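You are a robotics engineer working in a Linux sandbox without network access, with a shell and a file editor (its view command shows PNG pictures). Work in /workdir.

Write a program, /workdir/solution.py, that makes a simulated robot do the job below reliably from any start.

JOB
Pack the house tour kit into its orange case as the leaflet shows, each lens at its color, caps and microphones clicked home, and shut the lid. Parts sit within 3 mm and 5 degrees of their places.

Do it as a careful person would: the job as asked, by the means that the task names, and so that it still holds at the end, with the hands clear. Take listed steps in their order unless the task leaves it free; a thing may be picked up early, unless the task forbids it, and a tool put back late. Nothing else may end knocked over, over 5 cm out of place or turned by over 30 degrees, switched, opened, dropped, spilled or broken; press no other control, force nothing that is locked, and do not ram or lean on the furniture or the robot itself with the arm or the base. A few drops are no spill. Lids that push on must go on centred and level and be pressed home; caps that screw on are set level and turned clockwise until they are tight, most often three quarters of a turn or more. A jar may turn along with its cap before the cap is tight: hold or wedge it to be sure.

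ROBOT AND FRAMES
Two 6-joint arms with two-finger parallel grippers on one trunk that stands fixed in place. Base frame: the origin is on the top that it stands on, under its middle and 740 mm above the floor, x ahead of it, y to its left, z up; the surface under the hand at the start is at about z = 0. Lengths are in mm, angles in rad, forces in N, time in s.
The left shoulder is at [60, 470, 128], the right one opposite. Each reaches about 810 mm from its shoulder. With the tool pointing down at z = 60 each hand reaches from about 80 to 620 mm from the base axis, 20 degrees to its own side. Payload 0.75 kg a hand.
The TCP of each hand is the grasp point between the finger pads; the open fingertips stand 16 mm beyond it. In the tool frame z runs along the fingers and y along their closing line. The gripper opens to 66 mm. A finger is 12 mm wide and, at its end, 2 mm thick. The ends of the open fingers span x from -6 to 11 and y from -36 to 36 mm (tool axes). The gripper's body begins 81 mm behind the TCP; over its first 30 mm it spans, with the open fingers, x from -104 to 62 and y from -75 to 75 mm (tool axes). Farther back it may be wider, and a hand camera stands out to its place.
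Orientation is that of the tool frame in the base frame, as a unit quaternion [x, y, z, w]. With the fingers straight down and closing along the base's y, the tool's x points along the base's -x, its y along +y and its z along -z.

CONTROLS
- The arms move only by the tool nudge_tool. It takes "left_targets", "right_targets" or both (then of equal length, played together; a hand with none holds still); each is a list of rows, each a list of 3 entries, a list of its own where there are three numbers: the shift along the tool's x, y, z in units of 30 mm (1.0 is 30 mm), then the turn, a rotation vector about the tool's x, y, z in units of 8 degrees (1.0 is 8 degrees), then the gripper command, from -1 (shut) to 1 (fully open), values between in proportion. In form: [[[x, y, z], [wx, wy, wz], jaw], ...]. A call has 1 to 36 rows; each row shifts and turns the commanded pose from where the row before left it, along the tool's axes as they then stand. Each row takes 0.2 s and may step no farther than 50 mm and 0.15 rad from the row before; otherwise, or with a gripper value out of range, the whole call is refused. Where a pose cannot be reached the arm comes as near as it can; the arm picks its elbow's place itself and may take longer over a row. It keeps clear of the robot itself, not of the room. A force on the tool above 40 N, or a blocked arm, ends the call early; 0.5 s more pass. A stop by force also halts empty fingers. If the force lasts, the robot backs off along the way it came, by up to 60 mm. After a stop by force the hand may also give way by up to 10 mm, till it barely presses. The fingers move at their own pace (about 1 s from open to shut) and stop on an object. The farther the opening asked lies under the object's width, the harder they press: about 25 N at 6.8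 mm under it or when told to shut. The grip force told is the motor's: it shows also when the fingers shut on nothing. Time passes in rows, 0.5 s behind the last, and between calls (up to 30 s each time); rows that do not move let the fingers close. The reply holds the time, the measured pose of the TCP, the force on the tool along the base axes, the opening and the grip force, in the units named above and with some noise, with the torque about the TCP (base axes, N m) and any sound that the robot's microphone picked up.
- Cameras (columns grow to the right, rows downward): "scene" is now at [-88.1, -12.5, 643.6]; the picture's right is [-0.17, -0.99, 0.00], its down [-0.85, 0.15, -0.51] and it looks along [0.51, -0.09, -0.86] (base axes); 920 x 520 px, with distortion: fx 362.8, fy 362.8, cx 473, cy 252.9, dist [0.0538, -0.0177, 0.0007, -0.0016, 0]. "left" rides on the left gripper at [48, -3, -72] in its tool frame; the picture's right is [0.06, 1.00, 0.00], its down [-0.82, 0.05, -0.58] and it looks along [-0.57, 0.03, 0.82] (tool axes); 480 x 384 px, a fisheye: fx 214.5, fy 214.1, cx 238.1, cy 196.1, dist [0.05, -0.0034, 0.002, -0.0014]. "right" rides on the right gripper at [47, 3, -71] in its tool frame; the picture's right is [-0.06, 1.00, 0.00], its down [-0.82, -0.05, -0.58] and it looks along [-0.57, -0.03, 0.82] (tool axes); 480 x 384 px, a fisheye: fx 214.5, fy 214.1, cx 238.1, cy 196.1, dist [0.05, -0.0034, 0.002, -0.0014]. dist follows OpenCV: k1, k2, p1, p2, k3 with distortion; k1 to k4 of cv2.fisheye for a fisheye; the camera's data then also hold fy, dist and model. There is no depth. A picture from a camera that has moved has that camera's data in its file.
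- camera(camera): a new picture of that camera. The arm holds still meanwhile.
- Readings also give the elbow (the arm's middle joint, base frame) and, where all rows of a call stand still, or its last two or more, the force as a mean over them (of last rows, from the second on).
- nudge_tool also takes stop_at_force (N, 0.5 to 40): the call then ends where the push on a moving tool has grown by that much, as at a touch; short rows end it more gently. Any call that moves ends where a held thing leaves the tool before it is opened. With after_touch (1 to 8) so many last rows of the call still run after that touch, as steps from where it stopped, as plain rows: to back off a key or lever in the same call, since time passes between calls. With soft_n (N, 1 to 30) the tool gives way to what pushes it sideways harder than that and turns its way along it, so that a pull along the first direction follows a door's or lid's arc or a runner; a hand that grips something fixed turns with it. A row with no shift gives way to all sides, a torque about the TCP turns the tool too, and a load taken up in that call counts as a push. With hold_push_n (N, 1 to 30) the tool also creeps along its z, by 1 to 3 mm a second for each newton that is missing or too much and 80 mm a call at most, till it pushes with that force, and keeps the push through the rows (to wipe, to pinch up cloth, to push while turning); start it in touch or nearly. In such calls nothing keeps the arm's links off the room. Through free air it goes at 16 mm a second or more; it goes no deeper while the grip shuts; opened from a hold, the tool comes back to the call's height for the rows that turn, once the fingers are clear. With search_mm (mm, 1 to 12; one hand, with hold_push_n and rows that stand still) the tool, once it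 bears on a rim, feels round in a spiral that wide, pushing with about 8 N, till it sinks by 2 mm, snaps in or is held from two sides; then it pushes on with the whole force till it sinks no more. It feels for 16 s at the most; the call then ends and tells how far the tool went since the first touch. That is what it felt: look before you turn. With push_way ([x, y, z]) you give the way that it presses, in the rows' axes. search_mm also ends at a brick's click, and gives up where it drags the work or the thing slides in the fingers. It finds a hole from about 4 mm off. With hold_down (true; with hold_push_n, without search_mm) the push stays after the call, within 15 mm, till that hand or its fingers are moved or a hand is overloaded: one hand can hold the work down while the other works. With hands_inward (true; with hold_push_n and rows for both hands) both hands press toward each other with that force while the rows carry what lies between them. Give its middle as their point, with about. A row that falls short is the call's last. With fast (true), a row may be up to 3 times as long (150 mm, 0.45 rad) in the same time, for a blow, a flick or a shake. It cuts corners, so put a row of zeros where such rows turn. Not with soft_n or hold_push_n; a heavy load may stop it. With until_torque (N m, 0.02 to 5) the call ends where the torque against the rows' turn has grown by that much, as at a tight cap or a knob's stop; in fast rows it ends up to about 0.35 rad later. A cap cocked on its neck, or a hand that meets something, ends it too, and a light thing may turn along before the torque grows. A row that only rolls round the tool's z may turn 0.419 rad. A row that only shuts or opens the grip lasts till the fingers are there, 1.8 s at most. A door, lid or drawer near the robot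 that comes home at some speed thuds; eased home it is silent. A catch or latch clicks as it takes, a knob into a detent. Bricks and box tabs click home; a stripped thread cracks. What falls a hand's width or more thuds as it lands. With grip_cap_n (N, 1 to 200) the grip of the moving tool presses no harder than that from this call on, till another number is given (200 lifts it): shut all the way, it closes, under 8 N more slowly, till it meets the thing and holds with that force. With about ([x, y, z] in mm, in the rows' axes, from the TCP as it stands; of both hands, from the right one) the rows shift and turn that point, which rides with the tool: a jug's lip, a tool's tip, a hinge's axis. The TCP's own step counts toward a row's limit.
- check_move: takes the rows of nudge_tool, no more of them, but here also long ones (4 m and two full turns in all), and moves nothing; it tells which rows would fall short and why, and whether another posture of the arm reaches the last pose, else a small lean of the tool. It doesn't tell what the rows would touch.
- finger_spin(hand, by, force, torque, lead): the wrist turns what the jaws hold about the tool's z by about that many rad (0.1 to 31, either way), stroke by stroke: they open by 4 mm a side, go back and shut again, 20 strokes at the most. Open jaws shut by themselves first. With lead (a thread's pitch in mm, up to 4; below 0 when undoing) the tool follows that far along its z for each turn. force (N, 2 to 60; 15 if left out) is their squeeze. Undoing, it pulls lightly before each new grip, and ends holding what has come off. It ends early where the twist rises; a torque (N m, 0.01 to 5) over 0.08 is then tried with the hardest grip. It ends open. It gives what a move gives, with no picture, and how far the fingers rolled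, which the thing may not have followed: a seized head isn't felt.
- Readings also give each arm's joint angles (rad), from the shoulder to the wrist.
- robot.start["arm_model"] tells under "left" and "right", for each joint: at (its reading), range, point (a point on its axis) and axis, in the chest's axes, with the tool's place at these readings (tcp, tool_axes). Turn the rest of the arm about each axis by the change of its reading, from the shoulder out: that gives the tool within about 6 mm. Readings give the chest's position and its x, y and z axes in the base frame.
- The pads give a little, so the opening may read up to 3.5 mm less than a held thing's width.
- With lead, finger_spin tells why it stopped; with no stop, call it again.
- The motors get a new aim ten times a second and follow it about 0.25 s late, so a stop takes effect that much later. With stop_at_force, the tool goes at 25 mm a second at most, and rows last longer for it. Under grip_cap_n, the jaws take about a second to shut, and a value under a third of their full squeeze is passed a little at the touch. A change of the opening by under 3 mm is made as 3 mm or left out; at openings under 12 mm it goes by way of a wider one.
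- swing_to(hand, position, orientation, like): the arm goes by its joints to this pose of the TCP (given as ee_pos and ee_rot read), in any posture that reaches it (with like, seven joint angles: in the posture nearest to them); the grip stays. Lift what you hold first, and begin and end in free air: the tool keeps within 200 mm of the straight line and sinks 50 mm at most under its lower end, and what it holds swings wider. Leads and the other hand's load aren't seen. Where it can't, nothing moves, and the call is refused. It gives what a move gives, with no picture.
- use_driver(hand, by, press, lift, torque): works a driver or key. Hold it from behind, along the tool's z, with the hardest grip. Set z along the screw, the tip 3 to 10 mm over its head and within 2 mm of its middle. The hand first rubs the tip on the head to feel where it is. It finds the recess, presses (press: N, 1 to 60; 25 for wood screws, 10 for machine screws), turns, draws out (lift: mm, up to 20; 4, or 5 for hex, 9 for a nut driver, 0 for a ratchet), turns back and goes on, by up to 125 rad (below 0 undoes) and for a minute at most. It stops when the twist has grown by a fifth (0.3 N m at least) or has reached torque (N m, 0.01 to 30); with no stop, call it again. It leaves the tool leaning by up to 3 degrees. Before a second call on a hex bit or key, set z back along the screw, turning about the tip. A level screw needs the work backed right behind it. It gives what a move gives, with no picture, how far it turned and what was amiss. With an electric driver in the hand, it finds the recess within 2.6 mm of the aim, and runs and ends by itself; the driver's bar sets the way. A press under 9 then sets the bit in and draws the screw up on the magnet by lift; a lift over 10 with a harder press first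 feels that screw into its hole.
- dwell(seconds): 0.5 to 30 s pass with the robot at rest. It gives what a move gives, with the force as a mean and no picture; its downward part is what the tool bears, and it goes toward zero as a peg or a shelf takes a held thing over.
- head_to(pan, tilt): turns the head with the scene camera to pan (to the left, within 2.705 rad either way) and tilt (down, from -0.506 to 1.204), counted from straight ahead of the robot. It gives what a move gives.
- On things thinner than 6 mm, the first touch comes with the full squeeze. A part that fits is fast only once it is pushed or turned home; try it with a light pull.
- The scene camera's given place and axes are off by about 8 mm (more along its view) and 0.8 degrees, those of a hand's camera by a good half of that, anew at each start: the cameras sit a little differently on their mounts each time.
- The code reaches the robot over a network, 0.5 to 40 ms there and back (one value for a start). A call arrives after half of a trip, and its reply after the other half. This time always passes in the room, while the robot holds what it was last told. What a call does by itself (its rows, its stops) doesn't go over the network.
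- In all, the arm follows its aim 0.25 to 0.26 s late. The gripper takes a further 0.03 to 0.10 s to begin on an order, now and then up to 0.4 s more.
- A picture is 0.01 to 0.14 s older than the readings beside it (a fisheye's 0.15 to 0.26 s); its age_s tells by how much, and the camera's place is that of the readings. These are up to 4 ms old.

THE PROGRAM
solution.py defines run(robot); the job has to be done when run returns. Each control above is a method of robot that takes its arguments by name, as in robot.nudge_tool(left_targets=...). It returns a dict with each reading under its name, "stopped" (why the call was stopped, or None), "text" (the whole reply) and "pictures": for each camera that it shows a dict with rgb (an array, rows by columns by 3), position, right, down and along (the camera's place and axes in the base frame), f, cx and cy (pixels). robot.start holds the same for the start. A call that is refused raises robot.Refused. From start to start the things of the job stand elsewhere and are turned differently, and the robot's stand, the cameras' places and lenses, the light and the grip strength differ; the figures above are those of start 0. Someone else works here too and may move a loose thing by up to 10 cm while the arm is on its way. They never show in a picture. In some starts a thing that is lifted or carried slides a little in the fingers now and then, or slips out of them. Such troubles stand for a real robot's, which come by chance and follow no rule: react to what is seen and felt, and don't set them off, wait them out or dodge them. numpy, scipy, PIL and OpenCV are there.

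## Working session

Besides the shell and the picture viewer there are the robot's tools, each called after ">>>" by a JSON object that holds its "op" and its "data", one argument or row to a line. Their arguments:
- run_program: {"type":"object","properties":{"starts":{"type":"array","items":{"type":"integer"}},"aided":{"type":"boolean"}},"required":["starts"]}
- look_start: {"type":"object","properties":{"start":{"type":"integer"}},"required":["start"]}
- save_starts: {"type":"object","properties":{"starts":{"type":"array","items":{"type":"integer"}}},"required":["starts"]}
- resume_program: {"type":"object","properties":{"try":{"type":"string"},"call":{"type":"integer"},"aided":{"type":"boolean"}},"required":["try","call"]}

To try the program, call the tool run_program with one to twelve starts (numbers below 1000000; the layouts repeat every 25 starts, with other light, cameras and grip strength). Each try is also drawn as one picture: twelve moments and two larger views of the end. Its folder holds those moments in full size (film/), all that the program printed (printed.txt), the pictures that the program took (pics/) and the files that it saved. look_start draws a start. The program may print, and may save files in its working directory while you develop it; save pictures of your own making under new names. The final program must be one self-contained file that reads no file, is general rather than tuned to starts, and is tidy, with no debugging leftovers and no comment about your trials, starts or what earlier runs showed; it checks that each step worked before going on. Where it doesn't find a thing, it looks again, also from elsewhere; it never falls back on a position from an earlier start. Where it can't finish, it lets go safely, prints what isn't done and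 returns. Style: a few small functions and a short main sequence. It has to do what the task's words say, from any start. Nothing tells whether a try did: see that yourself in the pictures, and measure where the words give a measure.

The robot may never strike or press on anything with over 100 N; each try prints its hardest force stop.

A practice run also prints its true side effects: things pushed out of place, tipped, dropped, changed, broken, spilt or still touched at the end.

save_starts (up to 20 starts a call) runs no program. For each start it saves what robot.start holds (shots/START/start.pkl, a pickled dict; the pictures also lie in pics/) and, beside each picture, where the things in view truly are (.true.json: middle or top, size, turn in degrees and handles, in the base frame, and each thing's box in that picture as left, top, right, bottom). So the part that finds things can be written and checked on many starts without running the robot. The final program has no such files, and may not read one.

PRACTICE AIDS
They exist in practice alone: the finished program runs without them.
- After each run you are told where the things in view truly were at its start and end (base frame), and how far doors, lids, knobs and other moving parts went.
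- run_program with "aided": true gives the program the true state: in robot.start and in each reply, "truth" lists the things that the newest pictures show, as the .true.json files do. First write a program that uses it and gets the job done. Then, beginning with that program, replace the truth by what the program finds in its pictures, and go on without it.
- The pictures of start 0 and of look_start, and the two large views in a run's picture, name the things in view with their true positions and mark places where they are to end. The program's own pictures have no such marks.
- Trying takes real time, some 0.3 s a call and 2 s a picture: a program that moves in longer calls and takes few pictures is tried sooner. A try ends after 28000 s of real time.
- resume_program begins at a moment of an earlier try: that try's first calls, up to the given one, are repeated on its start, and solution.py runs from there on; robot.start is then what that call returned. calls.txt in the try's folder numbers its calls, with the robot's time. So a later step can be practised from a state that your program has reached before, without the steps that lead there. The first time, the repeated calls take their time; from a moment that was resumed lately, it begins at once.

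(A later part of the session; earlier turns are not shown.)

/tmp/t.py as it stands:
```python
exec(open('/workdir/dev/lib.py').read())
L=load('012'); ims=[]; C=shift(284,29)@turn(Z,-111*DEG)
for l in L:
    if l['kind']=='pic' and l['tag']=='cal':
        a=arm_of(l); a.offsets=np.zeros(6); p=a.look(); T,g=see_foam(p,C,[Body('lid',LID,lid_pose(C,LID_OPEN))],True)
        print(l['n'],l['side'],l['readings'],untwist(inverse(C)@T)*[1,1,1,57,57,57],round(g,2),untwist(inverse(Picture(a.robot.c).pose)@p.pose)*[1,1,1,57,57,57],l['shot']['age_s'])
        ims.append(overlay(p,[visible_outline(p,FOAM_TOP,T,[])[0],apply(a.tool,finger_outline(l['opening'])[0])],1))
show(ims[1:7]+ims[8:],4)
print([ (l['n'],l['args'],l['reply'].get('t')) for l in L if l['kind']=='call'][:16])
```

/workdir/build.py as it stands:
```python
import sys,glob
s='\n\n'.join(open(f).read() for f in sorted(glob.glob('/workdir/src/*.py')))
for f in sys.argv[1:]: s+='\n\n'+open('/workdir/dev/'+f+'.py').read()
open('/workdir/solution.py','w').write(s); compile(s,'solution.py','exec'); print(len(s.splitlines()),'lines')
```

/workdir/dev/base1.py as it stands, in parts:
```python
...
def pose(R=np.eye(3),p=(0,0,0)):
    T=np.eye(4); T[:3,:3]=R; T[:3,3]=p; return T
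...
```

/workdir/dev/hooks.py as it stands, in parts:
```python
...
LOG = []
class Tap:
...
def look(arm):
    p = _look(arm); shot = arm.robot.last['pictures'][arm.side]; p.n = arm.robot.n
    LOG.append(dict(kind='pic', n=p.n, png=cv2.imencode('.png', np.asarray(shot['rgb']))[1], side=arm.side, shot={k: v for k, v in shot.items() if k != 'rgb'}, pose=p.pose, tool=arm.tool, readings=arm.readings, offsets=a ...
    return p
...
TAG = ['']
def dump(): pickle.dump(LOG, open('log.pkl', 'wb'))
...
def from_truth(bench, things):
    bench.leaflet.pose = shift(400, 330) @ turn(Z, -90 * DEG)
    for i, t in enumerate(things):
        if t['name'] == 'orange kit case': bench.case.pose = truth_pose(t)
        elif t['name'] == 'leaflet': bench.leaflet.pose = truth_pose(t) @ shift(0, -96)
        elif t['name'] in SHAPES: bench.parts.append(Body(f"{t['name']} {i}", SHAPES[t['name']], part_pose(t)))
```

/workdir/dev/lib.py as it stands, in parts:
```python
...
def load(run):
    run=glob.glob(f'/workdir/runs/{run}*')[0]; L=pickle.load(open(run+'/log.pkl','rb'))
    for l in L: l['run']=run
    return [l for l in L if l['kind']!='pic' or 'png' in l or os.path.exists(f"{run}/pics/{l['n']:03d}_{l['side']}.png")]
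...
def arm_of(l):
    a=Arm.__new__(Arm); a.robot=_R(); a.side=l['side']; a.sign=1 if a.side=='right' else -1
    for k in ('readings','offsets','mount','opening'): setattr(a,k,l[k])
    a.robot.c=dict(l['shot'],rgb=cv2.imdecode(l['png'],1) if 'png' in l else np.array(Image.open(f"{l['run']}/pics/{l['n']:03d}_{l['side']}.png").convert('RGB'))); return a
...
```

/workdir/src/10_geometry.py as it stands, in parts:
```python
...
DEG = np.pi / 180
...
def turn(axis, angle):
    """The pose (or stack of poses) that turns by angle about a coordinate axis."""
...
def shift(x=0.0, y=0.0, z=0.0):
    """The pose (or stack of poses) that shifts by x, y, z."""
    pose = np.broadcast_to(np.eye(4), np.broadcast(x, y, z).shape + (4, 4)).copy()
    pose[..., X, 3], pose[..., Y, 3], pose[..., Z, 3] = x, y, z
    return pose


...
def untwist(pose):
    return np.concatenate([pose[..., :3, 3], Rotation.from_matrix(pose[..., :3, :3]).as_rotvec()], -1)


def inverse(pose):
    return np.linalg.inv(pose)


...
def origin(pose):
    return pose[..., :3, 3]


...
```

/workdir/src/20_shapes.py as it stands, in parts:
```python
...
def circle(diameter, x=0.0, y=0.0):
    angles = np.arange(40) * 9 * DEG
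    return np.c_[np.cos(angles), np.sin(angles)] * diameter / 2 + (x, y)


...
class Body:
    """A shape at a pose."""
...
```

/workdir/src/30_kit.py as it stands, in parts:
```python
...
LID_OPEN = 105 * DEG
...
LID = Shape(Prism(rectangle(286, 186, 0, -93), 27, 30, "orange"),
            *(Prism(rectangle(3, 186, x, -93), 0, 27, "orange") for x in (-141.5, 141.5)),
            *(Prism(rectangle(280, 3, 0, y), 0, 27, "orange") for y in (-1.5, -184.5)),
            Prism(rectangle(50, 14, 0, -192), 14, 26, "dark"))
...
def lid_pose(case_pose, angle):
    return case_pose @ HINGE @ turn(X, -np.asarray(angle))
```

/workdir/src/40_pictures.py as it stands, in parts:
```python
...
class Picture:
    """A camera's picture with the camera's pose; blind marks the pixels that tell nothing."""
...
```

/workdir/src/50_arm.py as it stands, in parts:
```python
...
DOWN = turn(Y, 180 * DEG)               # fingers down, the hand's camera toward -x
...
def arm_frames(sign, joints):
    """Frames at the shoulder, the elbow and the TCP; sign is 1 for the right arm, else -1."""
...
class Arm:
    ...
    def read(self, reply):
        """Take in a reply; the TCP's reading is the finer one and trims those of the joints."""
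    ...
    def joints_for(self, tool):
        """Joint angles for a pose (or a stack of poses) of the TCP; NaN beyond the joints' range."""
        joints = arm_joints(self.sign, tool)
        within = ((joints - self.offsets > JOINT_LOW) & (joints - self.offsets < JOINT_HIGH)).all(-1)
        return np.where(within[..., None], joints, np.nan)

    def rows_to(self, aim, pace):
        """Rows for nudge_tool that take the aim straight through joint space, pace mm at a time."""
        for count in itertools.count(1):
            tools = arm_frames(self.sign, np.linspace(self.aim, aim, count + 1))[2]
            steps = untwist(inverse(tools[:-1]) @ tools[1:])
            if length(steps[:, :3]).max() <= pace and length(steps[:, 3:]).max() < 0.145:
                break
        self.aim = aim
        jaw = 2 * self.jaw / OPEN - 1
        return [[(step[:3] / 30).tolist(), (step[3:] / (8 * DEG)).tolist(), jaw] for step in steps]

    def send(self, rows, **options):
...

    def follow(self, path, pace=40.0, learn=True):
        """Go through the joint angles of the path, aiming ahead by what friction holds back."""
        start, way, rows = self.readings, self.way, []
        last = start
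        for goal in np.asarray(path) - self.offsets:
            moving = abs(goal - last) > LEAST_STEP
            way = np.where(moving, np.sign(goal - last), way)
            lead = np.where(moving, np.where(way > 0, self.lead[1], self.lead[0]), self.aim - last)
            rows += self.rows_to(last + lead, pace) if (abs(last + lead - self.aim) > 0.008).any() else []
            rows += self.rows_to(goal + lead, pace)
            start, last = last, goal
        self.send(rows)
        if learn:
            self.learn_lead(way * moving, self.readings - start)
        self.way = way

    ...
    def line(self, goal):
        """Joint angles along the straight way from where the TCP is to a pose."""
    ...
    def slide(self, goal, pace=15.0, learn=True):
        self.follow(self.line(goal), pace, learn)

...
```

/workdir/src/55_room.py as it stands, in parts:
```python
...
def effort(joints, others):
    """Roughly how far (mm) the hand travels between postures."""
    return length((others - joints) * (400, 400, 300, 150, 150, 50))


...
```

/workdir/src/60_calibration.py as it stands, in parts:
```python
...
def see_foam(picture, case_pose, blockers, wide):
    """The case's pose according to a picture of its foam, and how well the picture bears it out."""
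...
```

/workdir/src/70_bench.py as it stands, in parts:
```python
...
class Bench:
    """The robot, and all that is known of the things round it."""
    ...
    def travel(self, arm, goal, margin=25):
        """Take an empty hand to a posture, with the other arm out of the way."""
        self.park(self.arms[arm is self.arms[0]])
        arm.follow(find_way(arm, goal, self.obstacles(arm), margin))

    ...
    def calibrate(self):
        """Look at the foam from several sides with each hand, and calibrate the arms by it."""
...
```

View /workdir/v/a.png

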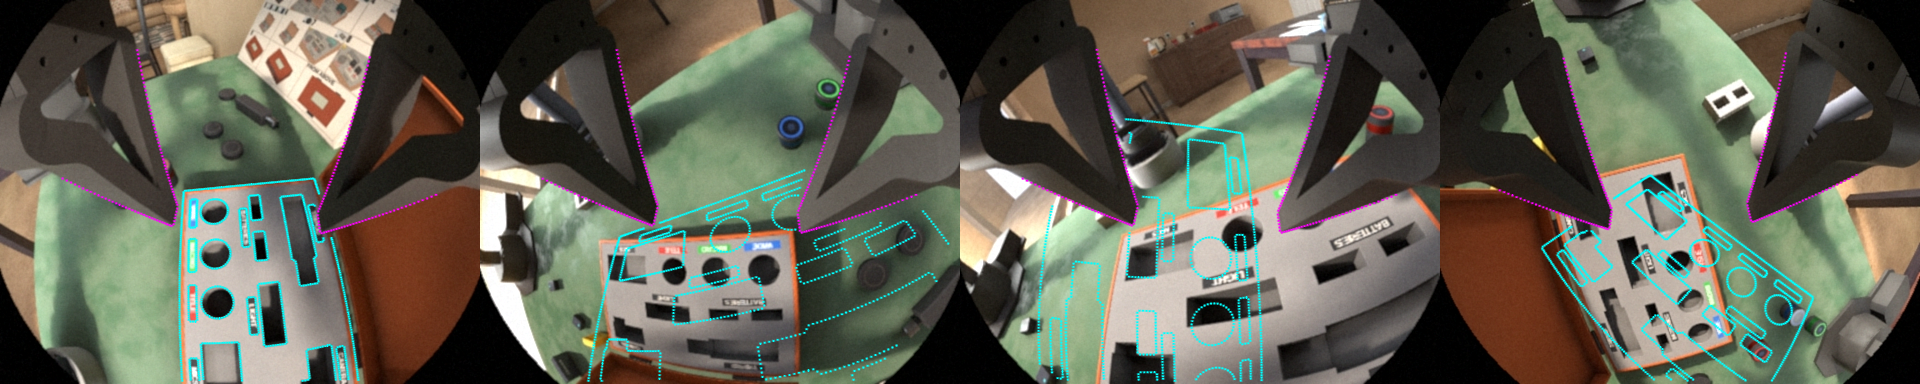

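```bash
cd /workdir && python3 - <<'E'
import pickle,glob,cv2
L=pickle.load(open('runs/012_start27/log.pkl','rb')); F=sorted(glob.glob('runs/012_start27/pics/*t.png'))[2:]; P=[l for l in L if l['kind']=='pic']; print(len(F),len(P))
for f,l in zip(F,P):
    assert l['side'] in f; l['png']=cv2.imencode('.png',cv2.imread(f)[...,::-1])[1]
pickle.dump(L,open('runs/012_start27/log.pkl','wb'))
E
python3 /tmp/t.py
```

```text
60 60
3 left [ 1.08  0.43  1.07 -0.01  1.66  2.12] [-1.57 16.41 -2.34  3.54  2.54 -1.43] 0.9 [-0.54  0.82  0.39  0.13 -0.02  0.09] 0.235
4 left [ 1.08  0.43  1.07 -0.01  1.66  2.12] [-5.86 13.57 -1.9   3.03  2.47 -1.67] 0.9 [2.7  1.57 1.45 0.44 0.3  0.66] 0.248
6 left [ 1.12 -0.38  2.17 -0.12  0.81 -2.53] [ 1.92  3.85  2.57  4.5   3.42 -5.96] 0.91 [1.62 0.85 1.36 0.41 0.43 0.35] 0.25
8 left [ 0.94  0.54  1.25  0.45  1.4  -2.86] [  5.08   7.03 -17.2    0.15   1.67  -3.12] 0.97 [1.81 1.33 0.95 0.58 0.35 0.33] 0.249
10 left [ 1.17  1.01  0.32 -0.02  2.06 -0.97] [-3.16  5.76  1.2   3.75  4.05  1.14] 0.95 [2.32 1.24 1.04 0.59 0.38 0.36] 0.23
12 left [ 0.74 -0.26  2.06  0.36  1.    2.66] [-11.3    2.74 -12.21   1.     2.75   0.2 ] 0.91 [1.23 0.48 1.18 0.15 0.46 0.28] 0.226
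14 left [ 1.27 -0.    1.73 -0.21  0.9   0.82] [ 3.82 16.99  8.13  4.62  3.43 -5.28] 0.91 [2.37 1.51 1.93 0.28 0.46 0.32] 0.242
17 right [ 1.19  0.62  0.77 -0.02  1.79  2.75] [  2.42  27.16 -11.08   5.64  -2.3    0.15] 0.95 [0.29 0.63 0.53 0.19 0.   0.02] 0.209
18 right [ 1.19  0.62  0.77 -0.02  1.79  2.75] [ 2.72 23.91 -3.54  5.28 -1.98  0.25] 0.95 [-0.45  0.27 -1.84  0.19 -0.21 -0.28] 0.225
21 right [ 1.3   0.01  1.71 -0.18  0.9  -2.83] [-3.75 21.24  1.77  6.49 -1.14  3.69] 0.89 [ 0.14  0.04 -2.47  0.32 -0.18 -0.31] 0.217
22 right [ 1.3   0.01  1.71 -0.18  0.9  -2.83] [-2.16 20.59 -0.03  5.56 -1.38  2.15] 0.88 [ 0.01 -0.13 -2.36  0.32 -0.19 -0.35] 0.234
25 right [ 0.94 -0.15  1.96  0.3   0.94  2.84] [ 11.88  10.33 -18.87   3.44  -3.02   1.28] 0.83 [ 0.53 -0.16 -2.45  0.4  -0.23 -0.43] 0.221
28 right [ 1.03  0.76  0.49  0.18  1.94 -2.55] [  6.26  23.   -10.34   5.1   -2.75   0.64] 0.92 [ 0.24 -0.36 -2.46  0.26 -0.21 -0.36] 0.223
30 right [ 1.07  0.51  1.29  0.22  0.93 -0.11] [  3.41   7.58 -15.34   3.07  -1.74   0.81] 0.58 [-0.54  0.04 -2.23  0.13 -0.19 -0.29] 0.205
32 right [ 1.27  0.21  1.52 -0.28  1.23  2.35] [ 1.94 23.68  0.82  5.54 -1.32  0.04] 0.94 [-0.01  0.21 -2.15  0.14 -0.08 -0.31] 0.226
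34 right [ 1.28  0.09  1.61 -0.23  0.96 -0.22] [-2.09 22.09 -0.2   6.25 -1.59  3.22] 0.91 [-0.8  -0.21 -2.2   0.24  0.03 -0.28] 0.211
[(1, {'right_targets': 5}, 1.5), (2, {'left_targets': 14}, 5.0), (3, {'camera': 'left'}, None), (4, {'camera': 'left'}, None), (5, {'left_targets': 35}, 13.2), (6, {'camera': 'left'}, None), (7, {'left_targets': 7}, 15.6), (8, {'camera': 'left'}, None), (9, {'left_targets': 15}, 19.6), (10, {'camera': 'left'}, None), (11, {'left_targets': 35}, 27.7), (12, {'camera': 'left'}, None), (13, {'left_targets': 20}, 32.9), (14, {'camera': 'left'}, None), (15, {'left_targets': 18}, 37.7), (16, {'right_targets': 21}, 42.4)]
```

View /workdir/v/a.png

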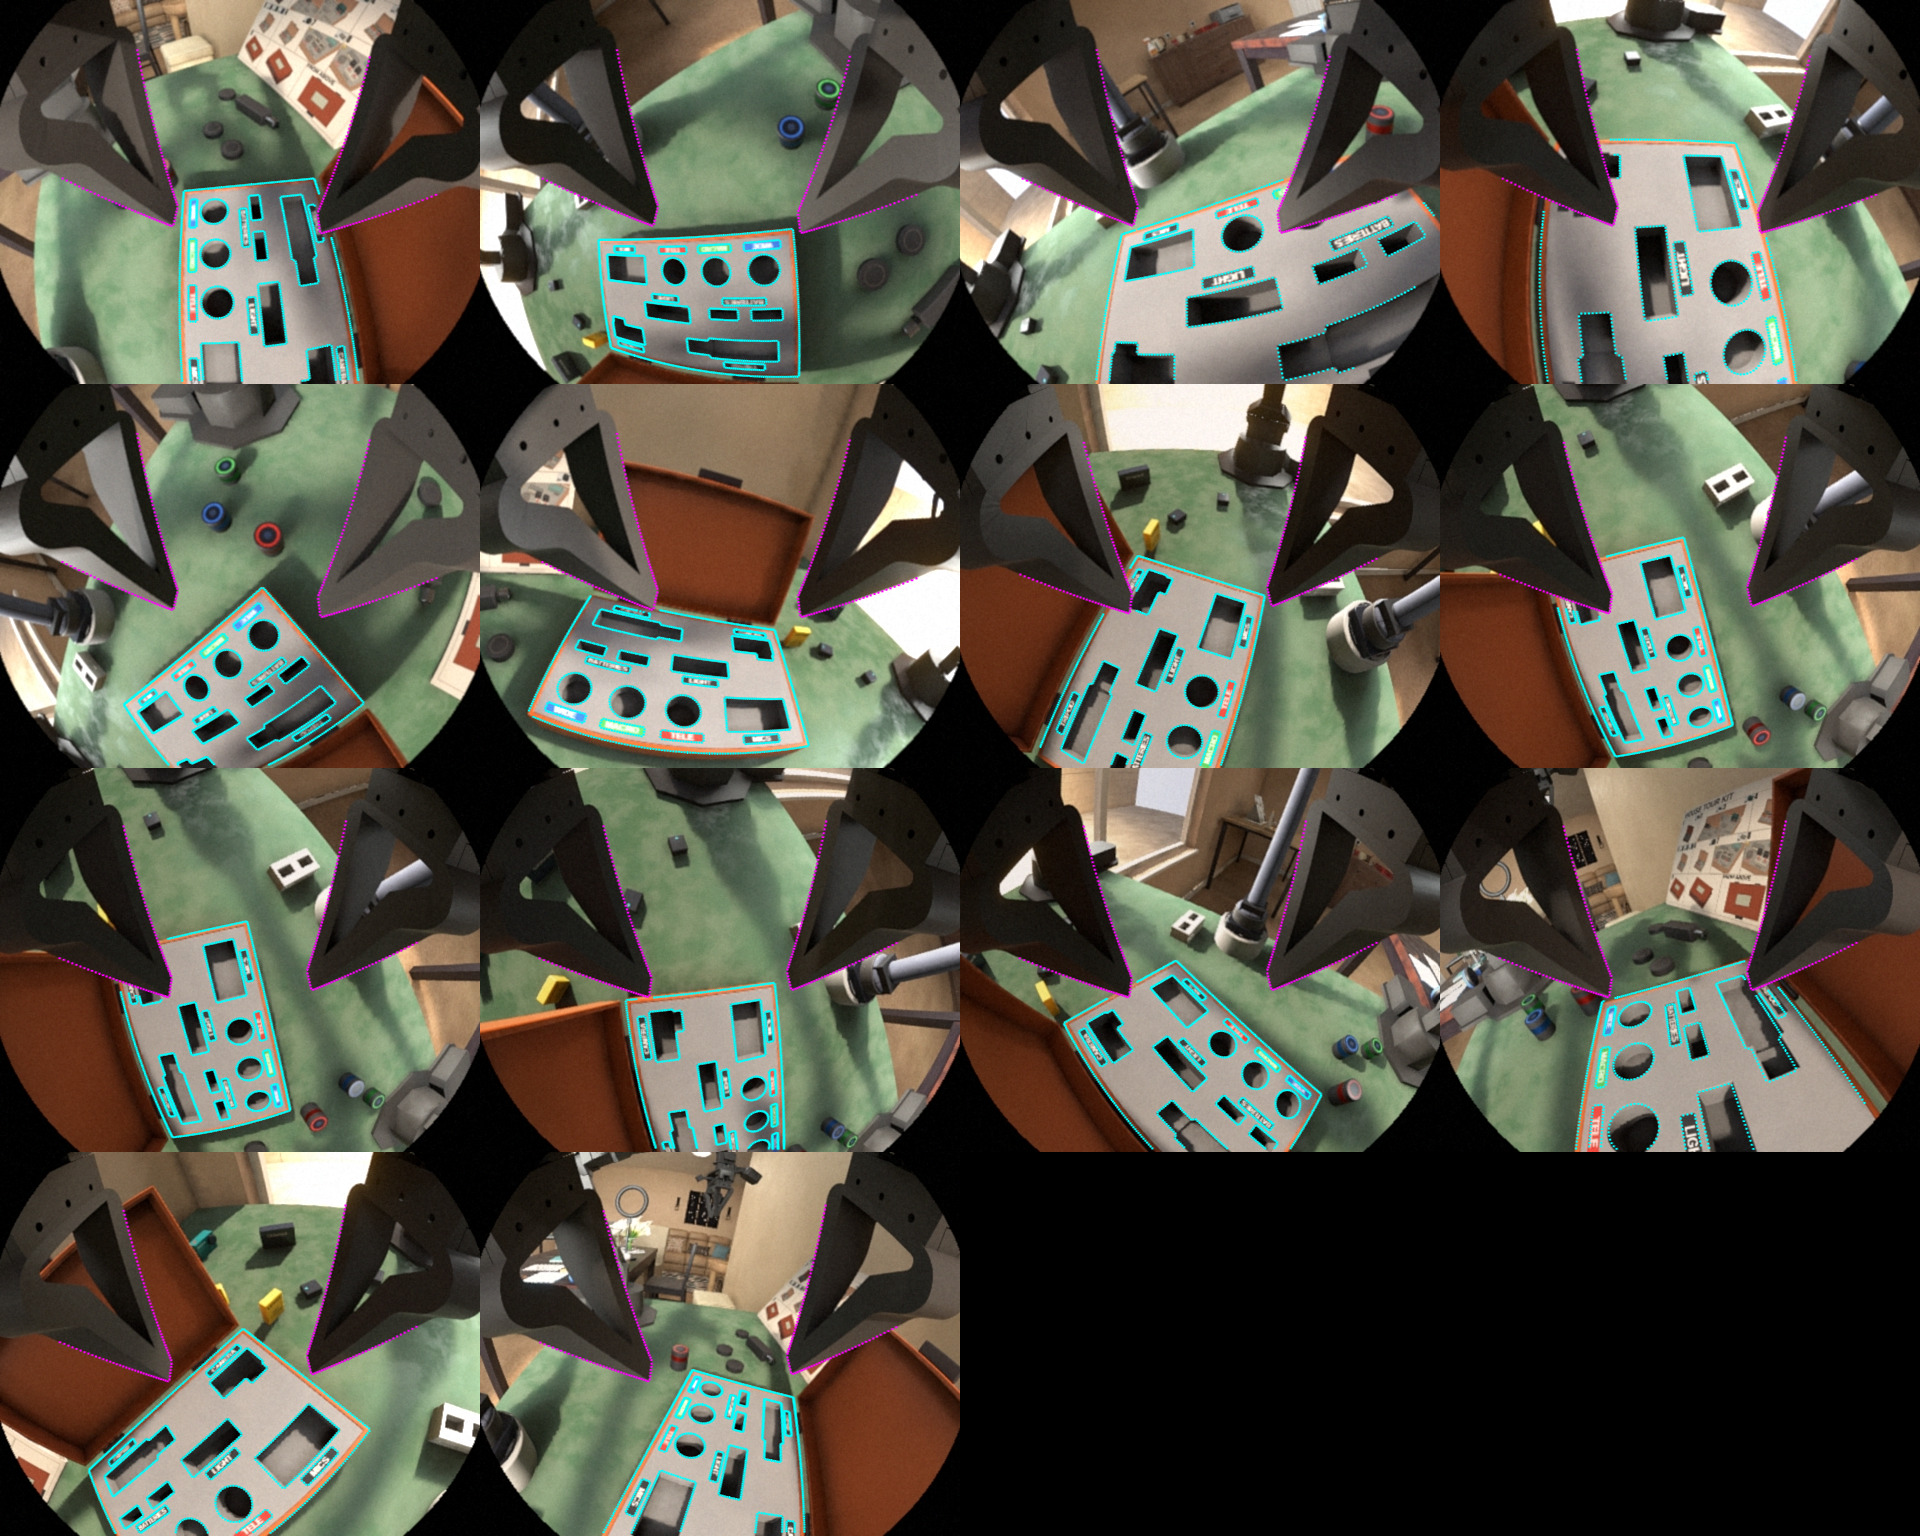

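```bash
cd /workdir && cat > /tmp/t.py <<'E'
exec(open('/workdir/dev/lib.py').read())
from scipy.optimize import least_squares
L=load('012'); C=shift(284,29)@turn(Z,-111*DEG); S=[]; prev={}
for i,l in enumerate(L):
    if l['kind']=='pic' and l['tag']=='cal':
        a=arm_of(l); a.offsets=np.zeros(6); p=a.look(); T,g=see_foam(p,C,[Body('lid',LID,lid_pose(C,LID_OPEN))],True)
        if g>.7: S.append((l,inverse(p.pose)@T,Picture(a.robot.c).pose))
pickle.dump(S,open('/tmp/S.pkl','wb'))
for side,sg in (('left',-1),('right',1)):
    V=[s for s in S if s[0]['side']==side]; M=V[1][0]['mount']
    def f(x): return np.array([untwist(inverse(C@shift(x[6],x[7])@turn(Z,x[8]))@arm_frames(sg,l['readings']+x[:6])[2]@M@seen)*[1,1,1,57,57,57] for l,seen,_ in V])
    r=least_squares(lambda x:np.r_[(f(x)*[1,1,1,3,3,3]).ravel(),x[6:]*[1,1,57]],np.zeros(9),loss='soft_l1'); print(side,r.x[:6]/DEG,r.x[6:])
    for (l,_,cp),e in zip(V,f(r.x)): print(l['n'],l['readings'],e)
for l in L[:45]:
    if l['kind']=='call' and 'targets' in str(l['args']): print(l['n'],l['args'],l['reply']['text'][:150].replace('\n',' | '))
E
python3 /tmp/t.py
```

```text
left [-2.   -0.68  0.67  4.41  0.6   1.3 ] [0.13 0.02 0.02]
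3 [ 1.08  0.43  1.07 -0.01  1.66  2.12] [ 3.19 -0.89  0.12 -0.17 -0.49  0.33]
4 [ 1.08  0.43  1.07 -0.01  1.66  2.12] [-0.26  0.11  0.98 -0.26 -0.44  0.14]
6 [ 1.12 -0.38  2.17 -0.12  0.81 -2.53] [-0.58 -4.51 -1.11  0.73  0.29 -2.94]
8 [ 0.94  0.54  1.25  0.45  1.4  -2.86] [ 8.    0.96 -7.95 -3.31 -1.3  -0.61]
10 [ 1.17  1.01  0.32 -0.02  2.06 -0.97] [-3.57 -1.74  3.13  0.29  1.51  2.24]
12 [ 0.74 -0.26  2.06  0.36  1.    2.66] [-2.98  2.34 -0.86 -1.51 -1.28  3.04]
14 [ 1.27 -0.    1.73 -0.21  0.9   0.82] [ 1.6   1.33  0.9   0.54  0.48 -2.58]
right [-1.45 -0.8   0.39  5.59 -1.17  0.01] [-4.55  0.05 -0.  ]
17 [ 1.19  0.62  0.77 -0.02  1.79  2.75] [-3.14 -0.12 -6.16 -0.11 -0.61 -0.16]
18 [ 1.19  0.62  0.77 -0.02  1.79  2.75] [-0.79 -0.57 -0.04 -0.15 -0.27 -0.17]
21 [ 1.3   0.01  1.71 -0.18  0.9  -2.83] [-0.97 -0.02  1.66  0.88  0.04  1.59]
22 [ 1.3   0.01  1.71 -0.18  0.9  -2.83] [ 0.76 -0.74  0.06 -0.09 -0.28  0.  ]
25 [ 0.94 -0.15  1.96  0.3   0.94  2.84] [ 1.19  0.38 -0.33 -1.19 -0.31 -1.83]
28 [ 1.03  0.76  0.49  0.18  1.94 -2.55] [-1.32  0.04  1.24  0.15 -0.24  0.72]
32 [ 1.27  0.21  1.52 -0.28  1.23  2.35] [ 3.61  3.22  1.21 -0.21 -0.1  -2.04]
34 [ 1.28  0.09  1.61 -0.23  0.96 -0.22] [-0.26 -0.08  0.01  0.66 -0.27  1.11]
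1 {'right_targets': 5} t: 1.5 | left_ee_pos: [365.6, 437.4, 322.2] | left_ee_rot: [0.0, 1.0, 0.0, -0.007] | left_wrist_force: [0.6, -1.2, 1.0] | left_moment: [-0.01, 0.08, -0.01] | le
2 {'left_targets': 14} t: 5.0 | left_ee_pos: [287.5, 51.9, 200.2] | left_ee_rot: [-0.497, 0.868, 0.004, 0.007] | left_wrist_force: [-2.4, 3.8, -1.5] | left_moment: [0.05, 0.07, 0.01
5 {'left_targets': 35} t: 13.2 | left_ee_pos: [222.9, 171.6, 190.4] | left_ee_rot: [0.925, -0.271, 0.209, 0.167] | left_wrist_force: [0.5, -2.0, 1.4] | left_moment: [0.11, 0.0, 0.0]
7 {'left_targets': 7} t: 15.6 | left_ee_pos: [279.6, 21.3, 106.9] | left_ee_rot: [0.936, -0.277, -0.146, 0.163] | left_wrist_force: [-3.0, 3.3, -0.7] | left_moment: [-0.02, -0.04, 
9 {'left_targets': 15} t: 19.6 | left_ee_pos: [268.5, -15.3, 114.8] | left_ee_rot: [0.868, 0.48, 0.024, -0.123] | left_wrist_force: [-1.2, 1.1, -1.0] | left_moment: [-0.1, 0.01, 0.0
11 {'left_targets': 35} t: 27.7 | left_ee_pos: [271.0, 193.9, 186.4] | left_ee_rot: [0.834, -0.501, 0.14, 0.187] | left_wrist_force: [1.6, -1.5, 0.9] | left_moment: [0.08, 0.09, -0.0
13 {'left_targets': 20} t: 32.9 | left_ee_pos: [225.1, 47.2, 208.6] | left_ee_rot: [0.259, 0.928, -0.167, 0.211] | left_wrist_force: [-0.9, 3.0, -0.3] | left_moment: [0.09, 0.09, 0.0
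15 {'left_targets': 18} t: 37.7 | left_ee_pos: [280.3, 506.3, 314.8] | left_ee_rot: [-0.04, 0.998, 0.034, 0.042] | left_wrist_force: [0.7, 0.4, -1.4] | left_moment: [0.05, -0.08, 0.0
16 {'right_targets': 21} t: 42.4 | left_ee_pos: [279.9, 506.1, 315.8] | left_ee_rot: [-0.04, 0.998, 0.033, 0.042] | left_wrist_force: [0.2, 0.0, -0.9] | left_moment: [0.05, -0.09, 0.0
19 {'right_targets': 36} t: 50.7 | left_ee_pos: [279.6, 506.2, 316.5] | left_ee_rot: [-0.04, 0.998, 0.033, 0.044] | left_wrist_force: [0.9, -0.3, 0.4] | left_moment: [0.03, -0.04, 0.0
20 {'right_targets': 6} t: 52.4 | left_ee_pos: [279.6, 506.2, 316.6] | left_ee_rot: [-0.04, 0.998, 0.033, 0.044] | left_wrist_force: [0.7, -0.5, 0.4] | left_moment: [0.05, -0.05, -0.
23 {'right_targets': 36} t: 61.0 | left_ee_pos: [279.1, 506.0, 316.9] | left_ee_rot: [-0.04, 0.998, 0.033, 0.044] | left_wrist_force: [0.0, 0.2, -0.5] | left_moment: [0.04, -0.02, 0.0
24 {'right_targets': 9} t: 63.3 | left_ee_pos: [279.1, 506.0, 317.0] | left_ee_rot: [-0.04, 0.998, 0.033, 0.045] | left_wrist_force: [0.6, 0.3, -0.1] | left_moment: [0.06, -0.06, 0.0
26 {'right_targets': 36} t: 71.8 | left_ee_pos: [278.9, 506.0, 317.2] | left_ee_rot: [-0.04, 0.998, 0.033, 0.045] | left_wrist_force: [0.7, 0.9, -0.2] | left_moment: [0.0, -0.04, -0.0
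27 {'right_targets': 5} t: 73.4 | left_ee_pos: [278.9, 506.0, 317.3] | left_ee_rot: [-0.04, 0.998, 0.033, 0.045] | left_wrist_force: [0.0, -0.4, -0.9] | left_moment: [-0.02, 0.02, 0.
29 {'right_targets': 19} t: 78.5 | left_ee_pos: [278.8, 506.0, 317.4] | left_ee_rot: [-0.04, 0.998, 0.033, 0.045] | left_wrist_force: [0.9, 0.3, -0.9] | left_moment: [-0.02, -0.02, -0
31 {'right_targets': 17} t: 83.1 | left_ee_pos: [278.9, 506.1, 317.5] | left_ee_rot: [-0.04, 0.998, 0.033, 0.045] | left_wrist_force: [0.4, 0.0, 0.7] | left_moment: [0.04, -0.01, 0.02
```

```bash
cd /workdir
python3 - <<'E'
s=open('/workdir/src/50_arm.py').read()
s=s.replace("def follow(self, path, pace=40.0, learn=True):","def follow(self, path, pace=45.0, learn=True, rest=3):")
s=s.replace("        self.send(rows)\n","        self.send(rows + self.rows_to(self.aim, 1) * rest)\n")
s=s.replace("self.follow(self.line(goal), pace, learn)","self.follow(self.line(goal), pace, learn, rest=2)")
open('/workdir/src/50_arm.py','w').write(s)
s=open('/workdir/src/55_room.py').read()
s=s.replace("(400, 400, 300, 150, 150, 50)","(400, 400, 300, 250, 250, 200)")
open('/workdir/src/55_room.py','w').write(s)
E
cat > dev/x2.py <<'E'
def run(robot):
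    robot = Tap(robot); b = Bench(robot); t0 = time.time(); print('t0', time.strftime('%X'))
    try:
        from_truth(b, robot.start['truth'])
        TAG[0] = 'cal'; b.calibrate(); print('cal', robot.n, robot.t, time.time() - t0, origin(b.case.pose))
        arm = b.arms[1]
        for spot in ((330, -460, 110), (380, -60 - 470 + 390, 110) if 0 else (600, -440, 110)):
            T = shift(*spot) @ turn(Z, 0.3) @ DOWN; b.travel(arm, arm.joints_for(T)); base = arm.aim.copy(); out = []
            amp = np.array([.012, .03, .03, .016, .016, .016])
            for k in np.r_[np.linspace(0, 1, 4)[1:], np.linspace(1, -1, 15)[1:], np.linspace(-1, 1, 15)[1:]]:
                arm.send(arm.rows_to(base + amp * k, 20) + arm.rows_to(arm.aim, 1) * 2); out.append((arm.aim.copy(), arm.readings.copy(), robot.last))
            LOG.append(dict(kind='loop', data=out))
        print(robot.n, robot.t, time.time() - t0, time.strftime('%X'))
    except Exception: traceback.print_exc(file=sys.stdout)
    dump()
E
python3 build.py hooks x2
```

```text
893 lines
```

>>> {"op": "run_program", "data": {
  "starts": [27,0,3],
  "aided": true
}}

```text
start 27: the program ran to its end; ended at 153 s after 95 calls; force stops 0; side effects: none; picture: runs/013_start27/film.png
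truly, at the start (base frame, mm): orange kit case middle [284.0, 29.0, 18.0], turned -111.0 degrees; blue lens middle [148.0, 247.0, 17.0], turned 83.0 degrees; green lens middle [124.0, 320.0, 15.0], turned -80.0 degrees; red lens middle [230.0, 246.0, 21.0], turned -144.0 degrees; microphone charger middle [35.0, -102.0, 13.0], turned -2.0 degrees; camera battery middle [399.0, -184.0, 20.0], turned -149.0 degrees; camera battery middle [303.0, -188.0, 20.0], turned 71.0 degrees; video light middle [360.0, -361.0, 21.0], turned 22.0 degrees; tour camera middle [511.0, -314.0, 21.0], turned -95.0 degrees; folded tripod middle [430.0, 314.0, 14.0], turned -77.0 degrees; lens cap middle [348.0, 255.0, 6.0], turned -86.0 degrees; lens cap middle [338.0, 318.0, 6.0], turned 96.0 degrees; lens cap middle [408.0, 418.0, 6.0], turned -166.0 degrees; clip microphone middle [265.0, -246.0, 7.0], turned 136.0 degrees; clip microphone middle [173.0, -303.0, 7.0], turned -8.0 degrees; leaflet middle [609.0, 386.0, 133.0], turned -91.0 degrees
truly, at the end (base frame, mm): orange kit case middle [284.0, 29.0, 18.0], turned -111.0 degrees; blue lens middle [148.0, 247.0, 17.0], turned 83.0 degrees; green lens middle [124.0, 320.0, 15.0], turned -80.0 degrees; red lens middle [230.0, 246.0, 21.0], turned -144.0 degrees; microphone charger middle [35.0, -102.0, 13.0], turned -2.0 degrees; camera battery middle [399.0, -184.0, 20.0], turned -149.0 degrees; camera battery middle [303.0, -188.0, 20.0], turned 71.0 degrees; video light middle [360.0, -361.0, 21.0], turned 22.0 degrees; tour camera middle [511.0, -314.0, 21.0], turned -95.0 degrees; folded tripod middle [430.0, 314.0, 14.0], turned -77.0 degrees; lens cap middle [348.0, 255.0, 6.0], turned -86.0 degrees; lens cap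 middle [338.0, 318.0, 6.0], turned 96.0 degrees; lens cap middle [408.0, 418.0, 6.0], turned -166.0 degrees; clip microphone middle [265.0, -246.0, 7.0], turned 136.0 degrees; clip microphone middle [173.0, -303.0, 7.0], turned -8.0 degrees; leaflet middle [609.0, 386.0, 133.0], turned -91.0 degrees
truly, parts that move: kit case lid turns from 0 (shut) to 105 (open) degrees: 105 at the start, 105 to 105 on the way, 105 at the end
t0 06:06:39
left 0.91 1.2 [-0.15 -0.12 -0.04  4.08  0.56  0.42]
left 0.91 1.4 [-0.02 -0.21  0.1   4.06  0.59  0.22]
left 0.99 1.9 [ 0.01 -0.19  0.02  3.99  0.67  0.55]
left 0.97 1.9 [-0.   -0.2   0.02  4.02  0.65  0.43]
left 0.91 2.0 [-0.   -0.19 -0.    4.02  0.66  0.43]
left 0.91 2.0 [-0.   -0.2   0.01  4.02  0.66  0.43]
right 0.93 4.7 [-1.64 -0.52  0.06  5.19 -0.55 -0.51]
right 0.91 3.6 [-1.67 -1.01  0.83  5.14 -1.33 -0.85]
right 0.94 3.8 [-1.73 -0.75  0.42  5.3  -1.07 -0.9 ]
right 0.9 4.5 [-1.81 -0.75  0.44  5.44 -1.13 -0.89]
right 0.97 4.7 [-1.81 -0.81  0.52  5.43 -1.22 -0.95]
right 0.88 3.9 [-1.71 -0.73  0.35  5.44 -1.25 -0.67]
cal 31 75.5 115.22623634338379 [288.47  31.78   0.  ]
95 152.7 209.28991961479187 06:10:08

start 0: the program ran to its end; ended at 112 s after 62 calls; force stops 1, the hardest at 68 N; side effects: none; picture: runs/013_start0/film.png
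truly, at the start (base frame, mm): orange kit case middle [257.0, -64.0, 18.0], turned -89.0 degrees; blue lens middle [77.0, 221.0, 17.0], turned -167.0 degrees; green lens middle [131.0, 344.0, 15.0], turned 86.0 degrees; red lens middle [224.0, 192.0, 21.0], turned -6.0 degrees; microphone charger middle [244.0, -308.0, 13.0], turned 169.0 degrees; camera battery middle [337.0, -239.0, 20.0], turned -170.0 degrees; camera battery middle [414.0, -237.0, 20.0], turned -173.0 degrees; video light middle [351.0, -333.0, 21.0], turned -143.0 degrees; tour camera middle [255.0, -518.0, 21.0], turned -170.0 degrees; folded tripod middle [366.0, 188.0, 14.0], turned -90.0 degrees; lens cap middle [254.0, 128.0, 6.0], turned -163.0 degrees; lens cap middle [289.0, 243.0, 6.0], turned -128.0 degrees; lens cap middle [351.0, 307.0, 6.0], turned -1.0 degrees; clip microphone middle [58.0, -293.0, 7.0], turned -52.0 degrees; clip microphone middle [93.0, -351.0, 7.0], turned -8.0 degrees; kit case lid middle [395.0, -61.0, 122.0], turned to 105.0 degrees (shut 0.0, open 105.0)
truly, at the end (base frame, mm): orange kit case middle [257.0, -64.0, 18.0], turned -89.0 degrees; blue lens middle [77.0, 221.0, 17.0], turned -167.0 degrees; green lens middle [131.0, 344.0, 15.0], turned 86.0 degrees; red lens middle [224.0, 192.0, 21.0], turned -6.0 degrees; microphone charger middle [244.0, -308.0, 13.0], turned 169.0 degrees; camera battery middle [337.0, -239.0, 20.0], turned -170.0 degrees; camera battery middle [414.0, -237.0, 20.0], turned -173.0 degrees; video light middle [351.0, -333.0, 21.0], turned -143.0 degrees; tour camera middle [255.0, -518.0, 21.0], turned -170.0 degrees; folded tripod middle [366.0, 188.0, 14.0], turned -90.0 degrees; lens cap middle [254.0, 128.0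, 6.0], turned -163.0 degrees; lens cap middle [289.0, 243.0, 6.0], turned -128.0 degrees; lens cap middle [351.0, 307.0, 6.0], turned -1.0 degrees; clip microphone middle [58.0, -293.0, 7.0], turned -52.0 degrees; clip microphone middle [93.0, -351.0, 7.0], turned -8.0 degrees; leaflet middle [496.0, 306.0, 133.0], turned -90.0 degrees
truly, parts that move: kit case lid turns from 0 (shut) to 105 (open) degrees: 105 at the start, 105 to 105 on the way, 105 at the end
t0 06:06:38
left 0.91 2.1 [ 0.02  0.28  0.09 -0.95 -2.07 -0.02]
left 0.9 2.0 [ 0.04  0.05  0.44 -1.01 -1.99  1.27]
left 0.92 2.0 [ 0.04  0.4   0.01 -1.16 -1.92  1.94]
left 0.91 2.1 [-0.01  0.22  0.24 -1.07 -1.95  1.7 ]
left 0.9 2.2 [ 0.    0.21  0.25 -1.09 -1.98  1.8 ]
left 0.95 3.0 [-0.01  0.26  0.18 -1.   -1.95  1.55]
right 0.92 3.0 [ 0.04  0.26 -0.22 -1.76  0.73  0.39]
right 0.92 2.7 [ 0.08  0.28 -0.11 -1.78  0.9   0.62]
right 0.86 2.6 [ 0.05  0.16 -0.03 -1.68  0.98  0.42]
right 0.95 2.7 [-0.    0.23 -0.1  -1.65  1.03  0.32]
right 0.9 2.7 [-0.05  0.26 -0.17 -1.62  1.07  0.22]
right 0.93 3.1 [-0.12  0.23 -0.15 -1.56  1.06  0.01]
cal 29 70.0 109.93951416015625 [257.39 -66.81   0.  ]
Traceback (most recent call last):
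  File "solution.py", line 886, in run
    T = shift(*spot) @ turn(Z, 0.3) @ DOWN; b.travel(arm, arm.joints_for(T)); base = arm.aim.copy(); out = []
                                            ~~~~~~~~^^^^^^^^^^^^^^^^^^^^^^^^
  File "solution.py", line 789, in travel
    arm.follow(find_way(arm, goal, self.obstacles(arm), margin))
    ~~~~~~~~~~^^^^^^^^^^^^^^^^^^^^^^^^^^^^^^^^^^^^^^^^^^^^^^^^^^
  File "solution.py", line 505, in follow
    self.send(rows + self.rows_to(self.aim, 1) * rest)
    ~~~~~~~~~^^^^^^^^^^^^^^^^^^^^^^^^^^^^^^^^^^^^^^^^^
  File "solution.py", line 492, in send
    raise Setback(f"the {self.side} arm was stopped: {reply['stopped']}")
<run_path>.Setback: the right arm was stopped: stopped in row 11 (right hand): the force on the tool passed its limit at 68 N (the readings are from after the stop); the commanded pose is now the measured one

start 3: the program ran to its end; ended at 146 s after 95 calls; force stops 0; side effects: none; picture: runs/013_start3/film.png
truly, at the start (base frame, mm): orange kit case middle [393.0, 11.0, 18.0], turned -10.0 degrees; blue lens middle [237.0, 244.0, 17.0], turned -138.0 degrees; green lens middle [385.0, 347.0, 15.0], turned 39.0 degrees; red lens middle [163.0, 105.0, 21.0], turned -164.0 degrees; microphone charger middle [358.0, -254.0, 13.0], turned 87.0 degrees; camera battery middle [100.0, -151.0, 20.0], turned 134.0 degrees; camera battery middle [194.0, -135.0, 20.0], turned -136.0 degrees; video light middle [552.0, -162.0, 21.0], turned 142.0 degrees; tour camera middle [400.0, -398.0, 21.0], turned 28.0 degrees; folded tripod middle [424.0, 220.0, 14.0], turned -59.0 degrees; lens cap middle [282.0, 172.0, 6.0], turned -90.0 degrees; lens cap middle [343.0, 218.0, 6.0], turned -101.0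 degrees; lens cap middle [207.0, 357.0, 6.0], turned 11.0 degrees; clip microphone middle [184.0, -203.0, 7.0], turned -10.0 degrees; clip microphone middle [132.0, -230.0, 7.0], turned -31.0 degrees; kit case lid middle [417.0, 148.0, 122.0], turned to 105.0 degrees (shut 0.0, open 105.0)
truly, at the end (base frame, mm): orange kit case middle [393.0, 11.0, 18.0], turned -10.0 degrees; blue lens middle [237.0, 244.0, 17.0], turned -138.0 degrees; green lens middle [385.0, 347.0, 15.0], turned 39.0 degrees; red lens middle [163.0, 105.0, 21.0], turned -164.0 degrees; microphone charger middle [358.0, -254.0, 13.0], turned 87.0 degrees; camera battery middle [100.0, -151.0, 20.0], turned 134.0 degrees; camera battery middle [194.0, -135.0, 20.0], turned -136.0 degrees; video light middle [552.0, -162.0, 21.0], turned 142.0 degrees; tour camera middle [400.0, -398.0, 21.0], turned 28.0 degrees; folded tripod middle [424.0, 220.0, 14.0], turned -59.0 degrees; lens cap middle [282.0, 172.0, 6.0], turned -90.0 degrees; lens cap middle [343.0, 218.0, 6.0], turned -101.0 degrees; lens cap middle [207.0, 357.0, 6.0], turned 11.0 degrees; clip microphone middle [184.0, -203.0, 7.0], turned -10.0 degrees; clip microphone middle [132.0, -230.0, 7.0], turned -31.0 degrees; leaflet middle [603.0, 368.0, 133.0], turned -92.0 degrees
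truly, parts that move: kit case lid turns from 0 (shut) to 105 (open) degrees: 105 at the start, 105 to 105 on the way, 105 at the end
t0 06:06:39
left 0.89 1.4 [-0.02 -0.13 -0.16  2.99 -1.92  0.49]
left 0.91 2.1 [-0.06 -0.49  0.38  3.3  -1.75 -0.79]
left 0.9 2.1 [-0.03 -0.43  0.31  3.4  -1.75 -1.19]
left 0.9 2.2 [-0.   -0.84  0.85  3.34 -1.9  -1.2 ]
left 0.93 2.3 [-0.   -0.84  0.87  3.35 -1.91 -1.2 ]
left 0.91 3.1 [ 0.02 -0.83  0.82  3.27 -1.83 -0.87]
right 0.93 3.2 [ 1.98  0.35  0.11 -5.91 -1.06 -1.16]
right 0.9 3.3 [ 2.34  0.32  0.02 -6.37 -0.55 -0.68]
right 0.92 3.3 [ 2.3   0.47 -0.25 -6.33 -0.43 -0.78]
right 0.93 3.8 [ 2.1   0.53 -0.33 -6.1  -0.19 -0.92]
right 0.91 5.2 [ 2.05  0.77 -0.72 -6.09 -0.02 -1.1 ]
right 0.91 5.6 [ 2.07  0.78 -0.75 -6.12 -0.02 -1.14]
cal 31 67.2 104.24279475212097 [395.06   8.84   0.  ]
95 146.0 196.7807478904724 06:09:55
```

```bash
cd /workdir; ls runs; cat runs/*/printed.txt | tail -50 | cut -c1-120 | head -0
```

```text
003_start2
004_start2
005_start27
006_start0
007_start0
008_start0
009_start0
012_start27
013_start0
013_start27
013_start3
```

```bash
cd /workdir
cat > /tmp/t.py <<'E'
exec(open('/workdir/dev/lib.py').read())
im=np.full((1000,1500,3),255,np.uint8); row=0
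for run in ('013_start27','013_start3'):
  L=load(run)
  for l in L:
    if l['kind']=='loop':
        A=np.array([d[0] for d in l['data']]); Q=np.array([d[1] for d in l['data']]); c=(A.max(0)+A.min(0))/2; amp=(A.max(0)-A.min(0))/2
        for j in range(6):
            o=np.array([125+250*j,125+250*row]); P=(np.c_[A[:,j]-c[j],-(Q[:,j]-c[j])]/amp[j]*100+o).astype(np.int32)
            cv2.line(im,o+(-100,100),o+(100,-100),(200,200,200)); cv2.polylines(im,[P],False,(0,0,255))
            for p in P: cv2.circle(im,p,2,(0,0,0),-1)
            cv2.putText(im,f'{amp[j]*1000:.0f}',o+(-110,-100),0,.5,(0,0,0))
        row+=1
  C=[l for l in L if l['kind']=='call']; R=np.array([(sum(v for k,v in l['args'].items()),l['real']) for l in C if l['name']=='nudge_tool']); print(np.polyfit(R[:,0],R[:,1],1),np.mean([l['real'] for l in C if l['name']=='camera']))
cv2.imwrite('/workdir/v/a.png',im)
E
python3 /tmp/t.py
```

```text
[0.22 0.78] 1.9710996832166399
[0.2  0.79] 1.9218170801798502
```

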